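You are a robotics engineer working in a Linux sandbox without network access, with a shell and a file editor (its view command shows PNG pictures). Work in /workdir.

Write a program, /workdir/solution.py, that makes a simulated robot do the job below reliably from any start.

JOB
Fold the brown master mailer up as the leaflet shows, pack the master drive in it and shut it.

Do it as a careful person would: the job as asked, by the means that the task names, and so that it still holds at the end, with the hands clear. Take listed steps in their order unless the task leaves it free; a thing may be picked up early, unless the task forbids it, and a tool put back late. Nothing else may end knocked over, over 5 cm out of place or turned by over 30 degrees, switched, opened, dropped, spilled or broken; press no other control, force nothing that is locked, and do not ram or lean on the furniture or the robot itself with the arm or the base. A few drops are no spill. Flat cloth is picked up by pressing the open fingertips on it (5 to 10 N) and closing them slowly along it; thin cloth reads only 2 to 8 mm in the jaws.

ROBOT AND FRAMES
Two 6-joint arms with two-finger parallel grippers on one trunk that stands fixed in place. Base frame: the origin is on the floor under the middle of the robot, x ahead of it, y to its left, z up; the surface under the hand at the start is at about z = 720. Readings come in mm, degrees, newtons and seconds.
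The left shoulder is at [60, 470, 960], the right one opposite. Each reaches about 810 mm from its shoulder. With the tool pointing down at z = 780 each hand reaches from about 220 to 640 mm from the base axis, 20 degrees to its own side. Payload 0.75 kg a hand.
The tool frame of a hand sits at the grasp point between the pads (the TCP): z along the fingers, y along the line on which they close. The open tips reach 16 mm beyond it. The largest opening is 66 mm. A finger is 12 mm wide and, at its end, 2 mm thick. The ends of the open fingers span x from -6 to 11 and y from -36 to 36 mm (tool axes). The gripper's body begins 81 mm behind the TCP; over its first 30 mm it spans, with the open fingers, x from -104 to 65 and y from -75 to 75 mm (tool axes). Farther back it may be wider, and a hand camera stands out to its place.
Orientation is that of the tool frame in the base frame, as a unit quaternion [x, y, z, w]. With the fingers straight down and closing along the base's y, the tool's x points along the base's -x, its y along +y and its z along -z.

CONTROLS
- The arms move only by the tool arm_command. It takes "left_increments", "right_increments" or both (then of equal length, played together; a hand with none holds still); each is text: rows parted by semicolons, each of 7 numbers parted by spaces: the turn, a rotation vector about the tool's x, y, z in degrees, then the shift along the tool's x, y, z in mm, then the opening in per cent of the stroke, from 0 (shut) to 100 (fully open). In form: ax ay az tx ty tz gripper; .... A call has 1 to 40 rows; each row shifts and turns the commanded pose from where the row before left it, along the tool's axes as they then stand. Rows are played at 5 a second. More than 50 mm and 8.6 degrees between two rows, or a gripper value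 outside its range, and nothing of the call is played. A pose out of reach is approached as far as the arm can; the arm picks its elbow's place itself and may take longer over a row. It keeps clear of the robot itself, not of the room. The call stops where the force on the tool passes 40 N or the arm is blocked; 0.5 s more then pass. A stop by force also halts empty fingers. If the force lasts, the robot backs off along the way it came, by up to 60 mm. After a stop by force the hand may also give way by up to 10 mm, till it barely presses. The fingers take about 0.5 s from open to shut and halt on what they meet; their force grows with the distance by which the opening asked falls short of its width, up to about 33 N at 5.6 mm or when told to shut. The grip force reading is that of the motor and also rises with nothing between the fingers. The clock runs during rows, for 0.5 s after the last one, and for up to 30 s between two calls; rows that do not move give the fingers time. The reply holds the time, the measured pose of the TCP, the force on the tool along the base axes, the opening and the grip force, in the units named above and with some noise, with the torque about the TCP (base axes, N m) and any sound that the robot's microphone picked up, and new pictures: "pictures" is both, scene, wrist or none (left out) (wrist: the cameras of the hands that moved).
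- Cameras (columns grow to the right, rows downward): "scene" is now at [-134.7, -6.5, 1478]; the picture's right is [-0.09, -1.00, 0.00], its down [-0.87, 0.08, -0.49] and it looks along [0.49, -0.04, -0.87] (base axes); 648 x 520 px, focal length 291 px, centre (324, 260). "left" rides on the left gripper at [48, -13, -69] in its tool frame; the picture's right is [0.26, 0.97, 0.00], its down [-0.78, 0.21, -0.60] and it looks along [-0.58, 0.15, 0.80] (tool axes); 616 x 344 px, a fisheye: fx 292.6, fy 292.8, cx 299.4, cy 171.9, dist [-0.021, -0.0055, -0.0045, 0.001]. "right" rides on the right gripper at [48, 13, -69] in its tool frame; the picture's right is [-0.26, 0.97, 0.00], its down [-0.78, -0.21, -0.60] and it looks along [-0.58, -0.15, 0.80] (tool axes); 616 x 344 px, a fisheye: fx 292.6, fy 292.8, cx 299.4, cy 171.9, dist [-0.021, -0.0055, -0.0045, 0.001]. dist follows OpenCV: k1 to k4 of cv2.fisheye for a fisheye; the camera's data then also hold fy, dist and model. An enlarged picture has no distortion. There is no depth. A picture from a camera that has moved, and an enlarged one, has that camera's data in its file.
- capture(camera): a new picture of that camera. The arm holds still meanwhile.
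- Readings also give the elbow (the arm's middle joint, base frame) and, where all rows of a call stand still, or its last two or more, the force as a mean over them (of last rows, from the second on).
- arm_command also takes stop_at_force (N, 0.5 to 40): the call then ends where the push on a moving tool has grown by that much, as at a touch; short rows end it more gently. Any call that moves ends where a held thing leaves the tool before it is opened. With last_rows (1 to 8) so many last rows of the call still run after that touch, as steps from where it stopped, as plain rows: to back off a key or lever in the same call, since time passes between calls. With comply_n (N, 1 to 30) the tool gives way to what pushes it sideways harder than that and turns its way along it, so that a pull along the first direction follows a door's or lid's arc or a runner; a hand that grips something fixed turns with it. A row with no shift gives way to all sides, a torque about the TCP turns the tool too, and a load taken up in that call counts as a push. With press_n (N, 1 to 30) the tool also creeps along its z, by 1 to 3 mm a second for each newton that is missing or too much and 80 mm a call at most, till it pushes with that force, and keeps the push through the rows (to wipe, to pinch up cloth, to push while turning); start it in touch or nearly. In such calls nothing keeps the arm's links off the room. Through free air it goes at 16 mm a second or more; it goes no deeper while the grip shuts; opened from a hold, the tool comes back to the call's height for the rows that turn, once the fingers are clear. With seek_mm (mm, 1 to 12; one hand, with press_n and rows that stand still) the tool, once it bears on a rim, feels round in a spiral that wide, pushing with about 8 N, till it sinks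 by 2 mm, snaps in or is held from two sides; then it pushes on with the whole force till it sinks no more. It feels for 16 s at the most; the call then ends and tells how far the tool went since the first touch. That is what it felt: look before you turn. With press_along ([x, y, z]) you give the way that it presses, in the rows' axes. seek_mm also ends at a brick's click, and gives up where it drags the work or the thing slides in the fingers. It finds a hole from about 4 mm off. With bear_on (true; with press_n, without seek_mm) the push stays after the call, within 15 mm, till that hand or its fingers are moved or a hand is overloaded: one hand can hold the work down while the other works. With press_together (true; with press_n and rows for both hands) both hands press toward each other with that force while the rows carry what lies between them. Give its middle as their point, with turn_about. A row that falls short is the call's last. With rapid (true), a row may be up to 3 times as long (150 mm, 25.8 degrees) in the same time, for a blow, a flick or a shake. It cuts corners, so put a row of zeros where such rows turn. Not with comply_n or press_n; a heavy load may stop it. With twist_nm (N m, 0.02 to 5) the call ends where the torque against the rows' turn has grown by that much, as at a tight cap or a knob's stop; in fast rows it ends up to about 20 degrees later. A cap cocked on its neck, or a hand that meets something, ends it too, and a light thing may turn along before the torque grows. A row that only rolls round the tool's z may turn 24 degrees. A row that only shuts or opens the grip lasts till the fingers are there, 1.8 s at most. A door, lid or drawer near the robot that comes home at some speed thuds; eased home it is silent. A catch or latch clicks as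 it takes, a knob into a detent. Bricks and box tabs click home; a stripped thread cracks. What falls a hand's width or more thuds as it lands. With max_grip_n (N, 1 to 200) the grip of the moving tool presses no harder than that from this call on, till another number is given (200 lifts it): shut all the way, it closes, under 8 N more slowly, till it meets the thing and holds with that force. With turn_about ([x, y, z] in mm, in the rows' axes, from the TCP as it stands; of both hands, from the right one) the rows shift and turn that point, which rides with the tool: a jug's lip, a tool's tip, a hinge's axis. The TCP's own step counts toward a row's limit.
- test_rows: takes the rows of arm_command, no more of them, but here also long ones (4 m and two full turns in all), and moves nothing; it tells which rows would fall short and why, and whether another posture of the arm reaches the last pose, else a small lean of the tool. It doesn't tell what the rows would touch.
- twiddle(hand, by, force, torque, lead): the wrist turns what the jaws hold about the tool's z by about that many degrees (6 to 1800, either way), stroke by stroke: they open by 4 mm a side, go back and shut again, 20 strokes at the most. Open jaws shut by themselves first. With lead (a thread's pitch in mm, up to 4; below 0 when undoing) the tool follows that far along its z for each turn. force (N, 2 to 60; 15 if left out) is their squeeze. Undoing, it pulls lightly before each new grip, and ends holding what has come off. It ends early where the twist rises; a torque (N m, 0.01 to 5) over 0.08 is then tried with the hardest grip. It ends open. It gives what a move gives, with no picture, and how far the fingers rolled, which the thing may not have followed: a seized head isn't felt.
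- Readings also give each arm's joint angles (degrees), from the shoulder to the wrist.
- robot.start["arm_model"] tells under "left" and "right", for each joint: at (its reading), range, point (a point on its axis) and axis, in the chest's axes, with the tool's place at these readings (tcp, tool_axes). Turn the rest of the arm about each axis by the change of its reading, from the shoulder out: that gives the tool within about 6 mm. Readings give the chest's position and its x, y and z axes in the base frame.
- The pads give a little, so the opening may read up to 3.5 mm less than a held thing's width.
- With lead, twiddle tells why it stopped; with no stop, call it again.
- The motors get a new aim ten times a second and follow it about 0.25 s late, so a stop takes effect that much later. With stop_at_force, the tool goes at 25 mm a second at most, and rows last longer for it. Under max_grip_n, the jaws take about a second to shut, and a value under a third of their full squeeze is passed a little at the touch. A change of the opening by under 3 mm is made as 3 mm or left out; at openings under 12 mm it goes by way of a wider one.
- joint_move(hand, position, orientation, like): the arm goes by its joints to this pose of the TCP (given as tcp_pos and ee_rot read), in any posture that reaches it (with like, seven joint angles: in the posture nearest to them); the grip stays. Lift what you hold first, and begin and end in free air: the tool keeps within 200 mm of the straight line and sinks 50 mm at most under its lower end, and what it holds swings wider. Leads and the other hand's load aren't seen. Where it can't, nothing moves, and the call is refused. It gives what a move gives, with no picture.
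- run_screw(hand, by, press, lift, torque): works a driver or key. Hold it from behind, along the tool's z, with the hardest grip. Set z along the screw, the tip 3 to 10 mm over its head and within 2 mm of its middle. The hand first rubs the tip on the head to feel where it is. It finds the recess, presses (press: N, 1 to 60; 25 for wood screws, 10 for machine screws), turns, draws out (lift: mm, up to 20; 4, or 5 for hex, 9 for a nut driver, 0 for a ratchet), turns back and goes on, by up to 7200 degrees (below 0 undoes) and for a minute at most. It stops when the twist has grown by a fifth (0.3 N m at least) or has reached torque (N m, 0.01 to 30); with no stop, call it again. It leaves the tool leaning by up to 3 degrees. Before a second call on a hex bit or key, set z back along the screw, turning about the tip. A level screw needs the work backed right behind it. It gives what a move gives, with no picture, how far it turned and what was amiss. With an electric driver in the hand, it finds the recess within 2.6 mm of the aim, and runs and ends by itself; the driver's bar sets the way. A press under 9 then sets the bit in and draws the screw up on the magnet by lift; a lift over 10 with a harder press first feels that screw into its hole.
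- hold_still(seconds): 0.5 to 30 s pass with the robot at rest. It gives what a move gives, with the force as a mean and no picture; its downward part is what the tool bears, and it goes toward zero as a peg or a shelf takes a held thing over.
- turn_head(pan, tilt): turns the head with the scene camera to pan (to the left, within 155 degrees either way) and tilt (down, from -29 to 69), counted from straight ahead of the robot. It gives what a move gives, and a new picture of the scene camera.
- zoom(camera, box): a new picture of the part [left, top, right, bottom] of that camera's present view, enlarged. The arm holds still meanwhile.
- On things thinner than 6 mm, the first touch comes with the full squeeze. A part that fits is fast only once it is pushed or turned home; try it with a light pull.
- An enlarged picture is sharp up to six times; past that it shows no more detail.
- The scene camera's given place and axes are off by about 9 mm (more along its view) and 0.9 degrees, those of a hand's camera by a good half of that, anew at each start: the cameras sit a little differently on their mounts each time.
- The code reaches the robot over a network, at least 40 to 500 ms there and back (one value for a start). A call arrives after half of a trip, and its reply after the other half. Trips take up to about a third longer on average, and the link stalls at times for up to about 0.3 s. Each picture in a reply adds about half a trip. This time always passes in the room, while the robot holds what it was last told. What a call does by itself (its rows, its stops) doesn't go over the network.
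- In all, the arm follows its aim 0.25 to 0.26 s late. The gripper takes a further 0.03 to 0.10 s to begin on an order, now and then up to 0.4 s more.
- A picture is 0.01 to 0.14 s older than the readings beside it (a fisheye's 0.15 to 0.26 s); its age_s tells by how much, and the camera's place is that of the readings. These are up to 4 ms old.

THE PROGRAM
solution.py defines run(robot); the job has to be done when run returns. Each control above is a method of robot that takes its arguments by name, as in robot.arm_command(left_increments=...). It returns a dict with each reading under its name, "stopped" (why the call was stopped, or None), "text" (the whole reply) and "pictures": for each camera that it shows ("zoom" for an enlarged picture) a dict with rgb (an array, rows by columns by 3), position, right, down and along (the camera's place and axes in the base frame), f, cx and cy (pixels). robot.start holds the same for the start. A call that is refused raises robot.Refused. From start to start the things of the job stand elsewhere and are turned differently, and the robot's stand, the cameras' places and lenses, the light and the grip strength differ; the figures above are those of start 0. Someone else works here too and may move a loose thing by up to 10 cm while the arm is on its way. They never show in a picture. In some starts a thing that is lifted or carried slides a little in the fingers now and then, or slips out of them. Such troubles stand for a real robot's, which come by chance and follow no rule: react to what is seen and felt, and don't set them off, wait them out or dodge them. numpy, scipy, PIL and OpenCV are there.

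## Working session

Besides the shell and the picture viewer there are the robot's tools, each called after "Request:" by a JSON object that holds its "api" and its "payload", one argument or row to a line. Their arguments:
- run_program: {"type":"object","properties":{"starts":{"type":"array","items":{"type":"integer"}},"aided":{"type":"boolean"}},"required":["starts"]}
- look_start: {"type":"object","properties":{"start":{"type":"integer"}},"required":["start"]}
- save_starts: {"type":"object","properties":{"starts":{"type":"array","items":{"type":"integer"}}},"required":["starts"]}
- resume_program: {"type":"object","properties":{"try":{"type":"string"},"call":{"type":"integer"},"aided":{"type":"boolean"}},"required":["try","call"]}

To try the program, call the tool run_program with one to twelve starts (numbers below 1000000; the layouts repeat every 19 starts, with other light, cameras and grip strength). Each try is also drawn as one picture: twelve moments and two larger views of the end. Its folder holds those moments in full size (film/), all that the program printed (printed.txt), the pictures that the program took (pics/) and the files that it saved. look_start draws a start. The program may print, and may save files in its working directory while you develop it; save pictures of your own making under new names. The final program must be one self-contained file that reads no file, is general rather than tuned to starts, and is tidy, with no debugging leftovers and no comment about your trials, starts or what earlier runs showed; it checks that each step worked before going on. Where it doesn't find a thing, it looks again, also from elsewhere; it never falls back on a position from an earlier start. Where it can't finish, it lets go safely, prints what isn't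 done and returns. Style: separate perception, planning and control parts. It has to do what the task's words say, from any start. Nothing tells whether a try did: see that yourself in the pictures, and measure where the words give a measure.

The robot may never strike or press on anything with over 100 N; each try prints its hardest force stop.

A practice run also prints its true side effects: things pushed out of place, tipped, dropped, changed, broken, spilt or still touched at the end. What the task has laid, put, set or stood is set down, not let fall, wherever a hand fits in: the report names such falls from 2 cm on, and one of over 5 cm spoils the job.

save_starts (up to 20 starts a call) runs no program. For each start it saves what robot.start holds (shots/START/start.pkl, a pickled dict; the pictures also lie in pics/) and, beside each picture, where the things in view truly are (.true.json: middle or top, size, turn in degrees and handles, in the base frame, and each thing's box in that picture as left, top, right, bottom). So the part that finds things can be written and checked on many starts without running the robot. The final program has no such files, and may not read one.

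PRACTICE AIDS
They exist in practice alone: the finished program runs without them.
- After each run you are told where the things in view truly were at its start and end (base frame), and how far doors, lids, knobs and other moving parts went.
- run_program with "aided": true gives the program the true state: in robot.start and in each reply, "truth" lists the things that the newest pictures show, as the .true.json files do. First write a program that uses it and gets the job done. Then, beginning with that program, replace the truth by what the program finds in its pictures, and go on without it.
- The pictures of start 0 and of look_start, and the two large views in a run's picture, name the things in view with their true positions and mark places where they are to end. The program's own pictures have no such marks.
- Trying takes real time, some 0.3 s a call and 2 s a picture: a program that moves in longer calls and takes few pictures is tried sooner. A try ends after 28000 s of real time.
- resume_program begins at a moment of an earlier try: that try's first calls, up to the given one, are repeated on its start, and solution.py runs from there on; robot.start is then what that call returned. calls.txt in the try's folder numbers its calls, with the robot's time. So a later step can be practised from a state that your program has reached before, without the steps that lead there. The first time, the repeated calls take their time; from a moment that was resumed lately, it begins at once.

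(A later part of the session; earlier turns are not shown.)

View /tmp/m.png

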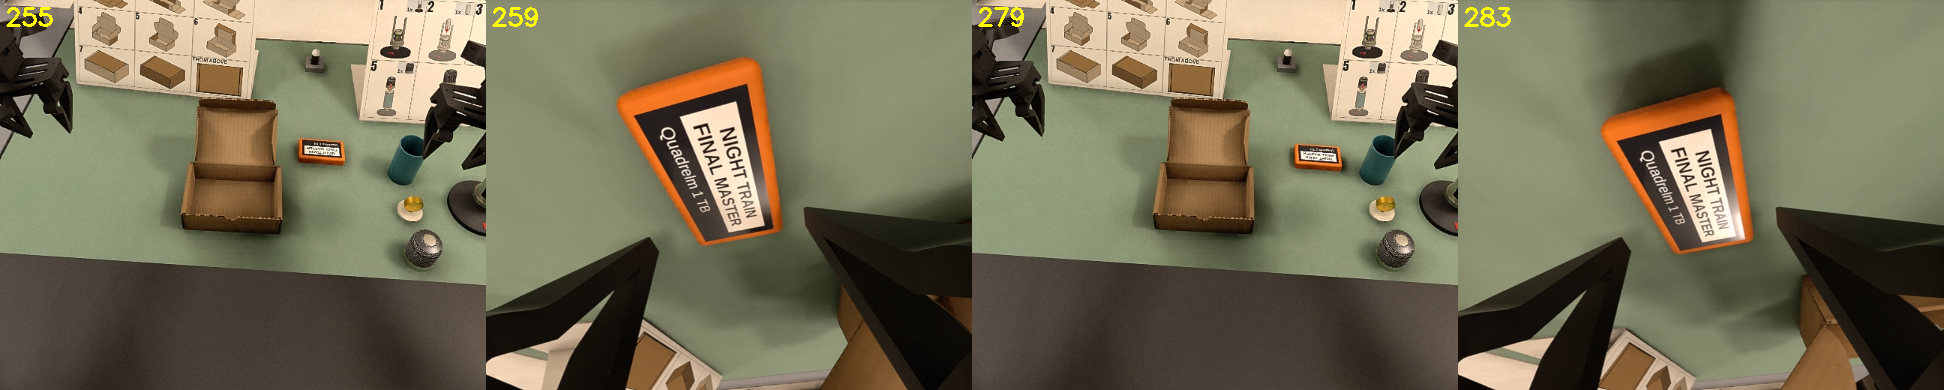

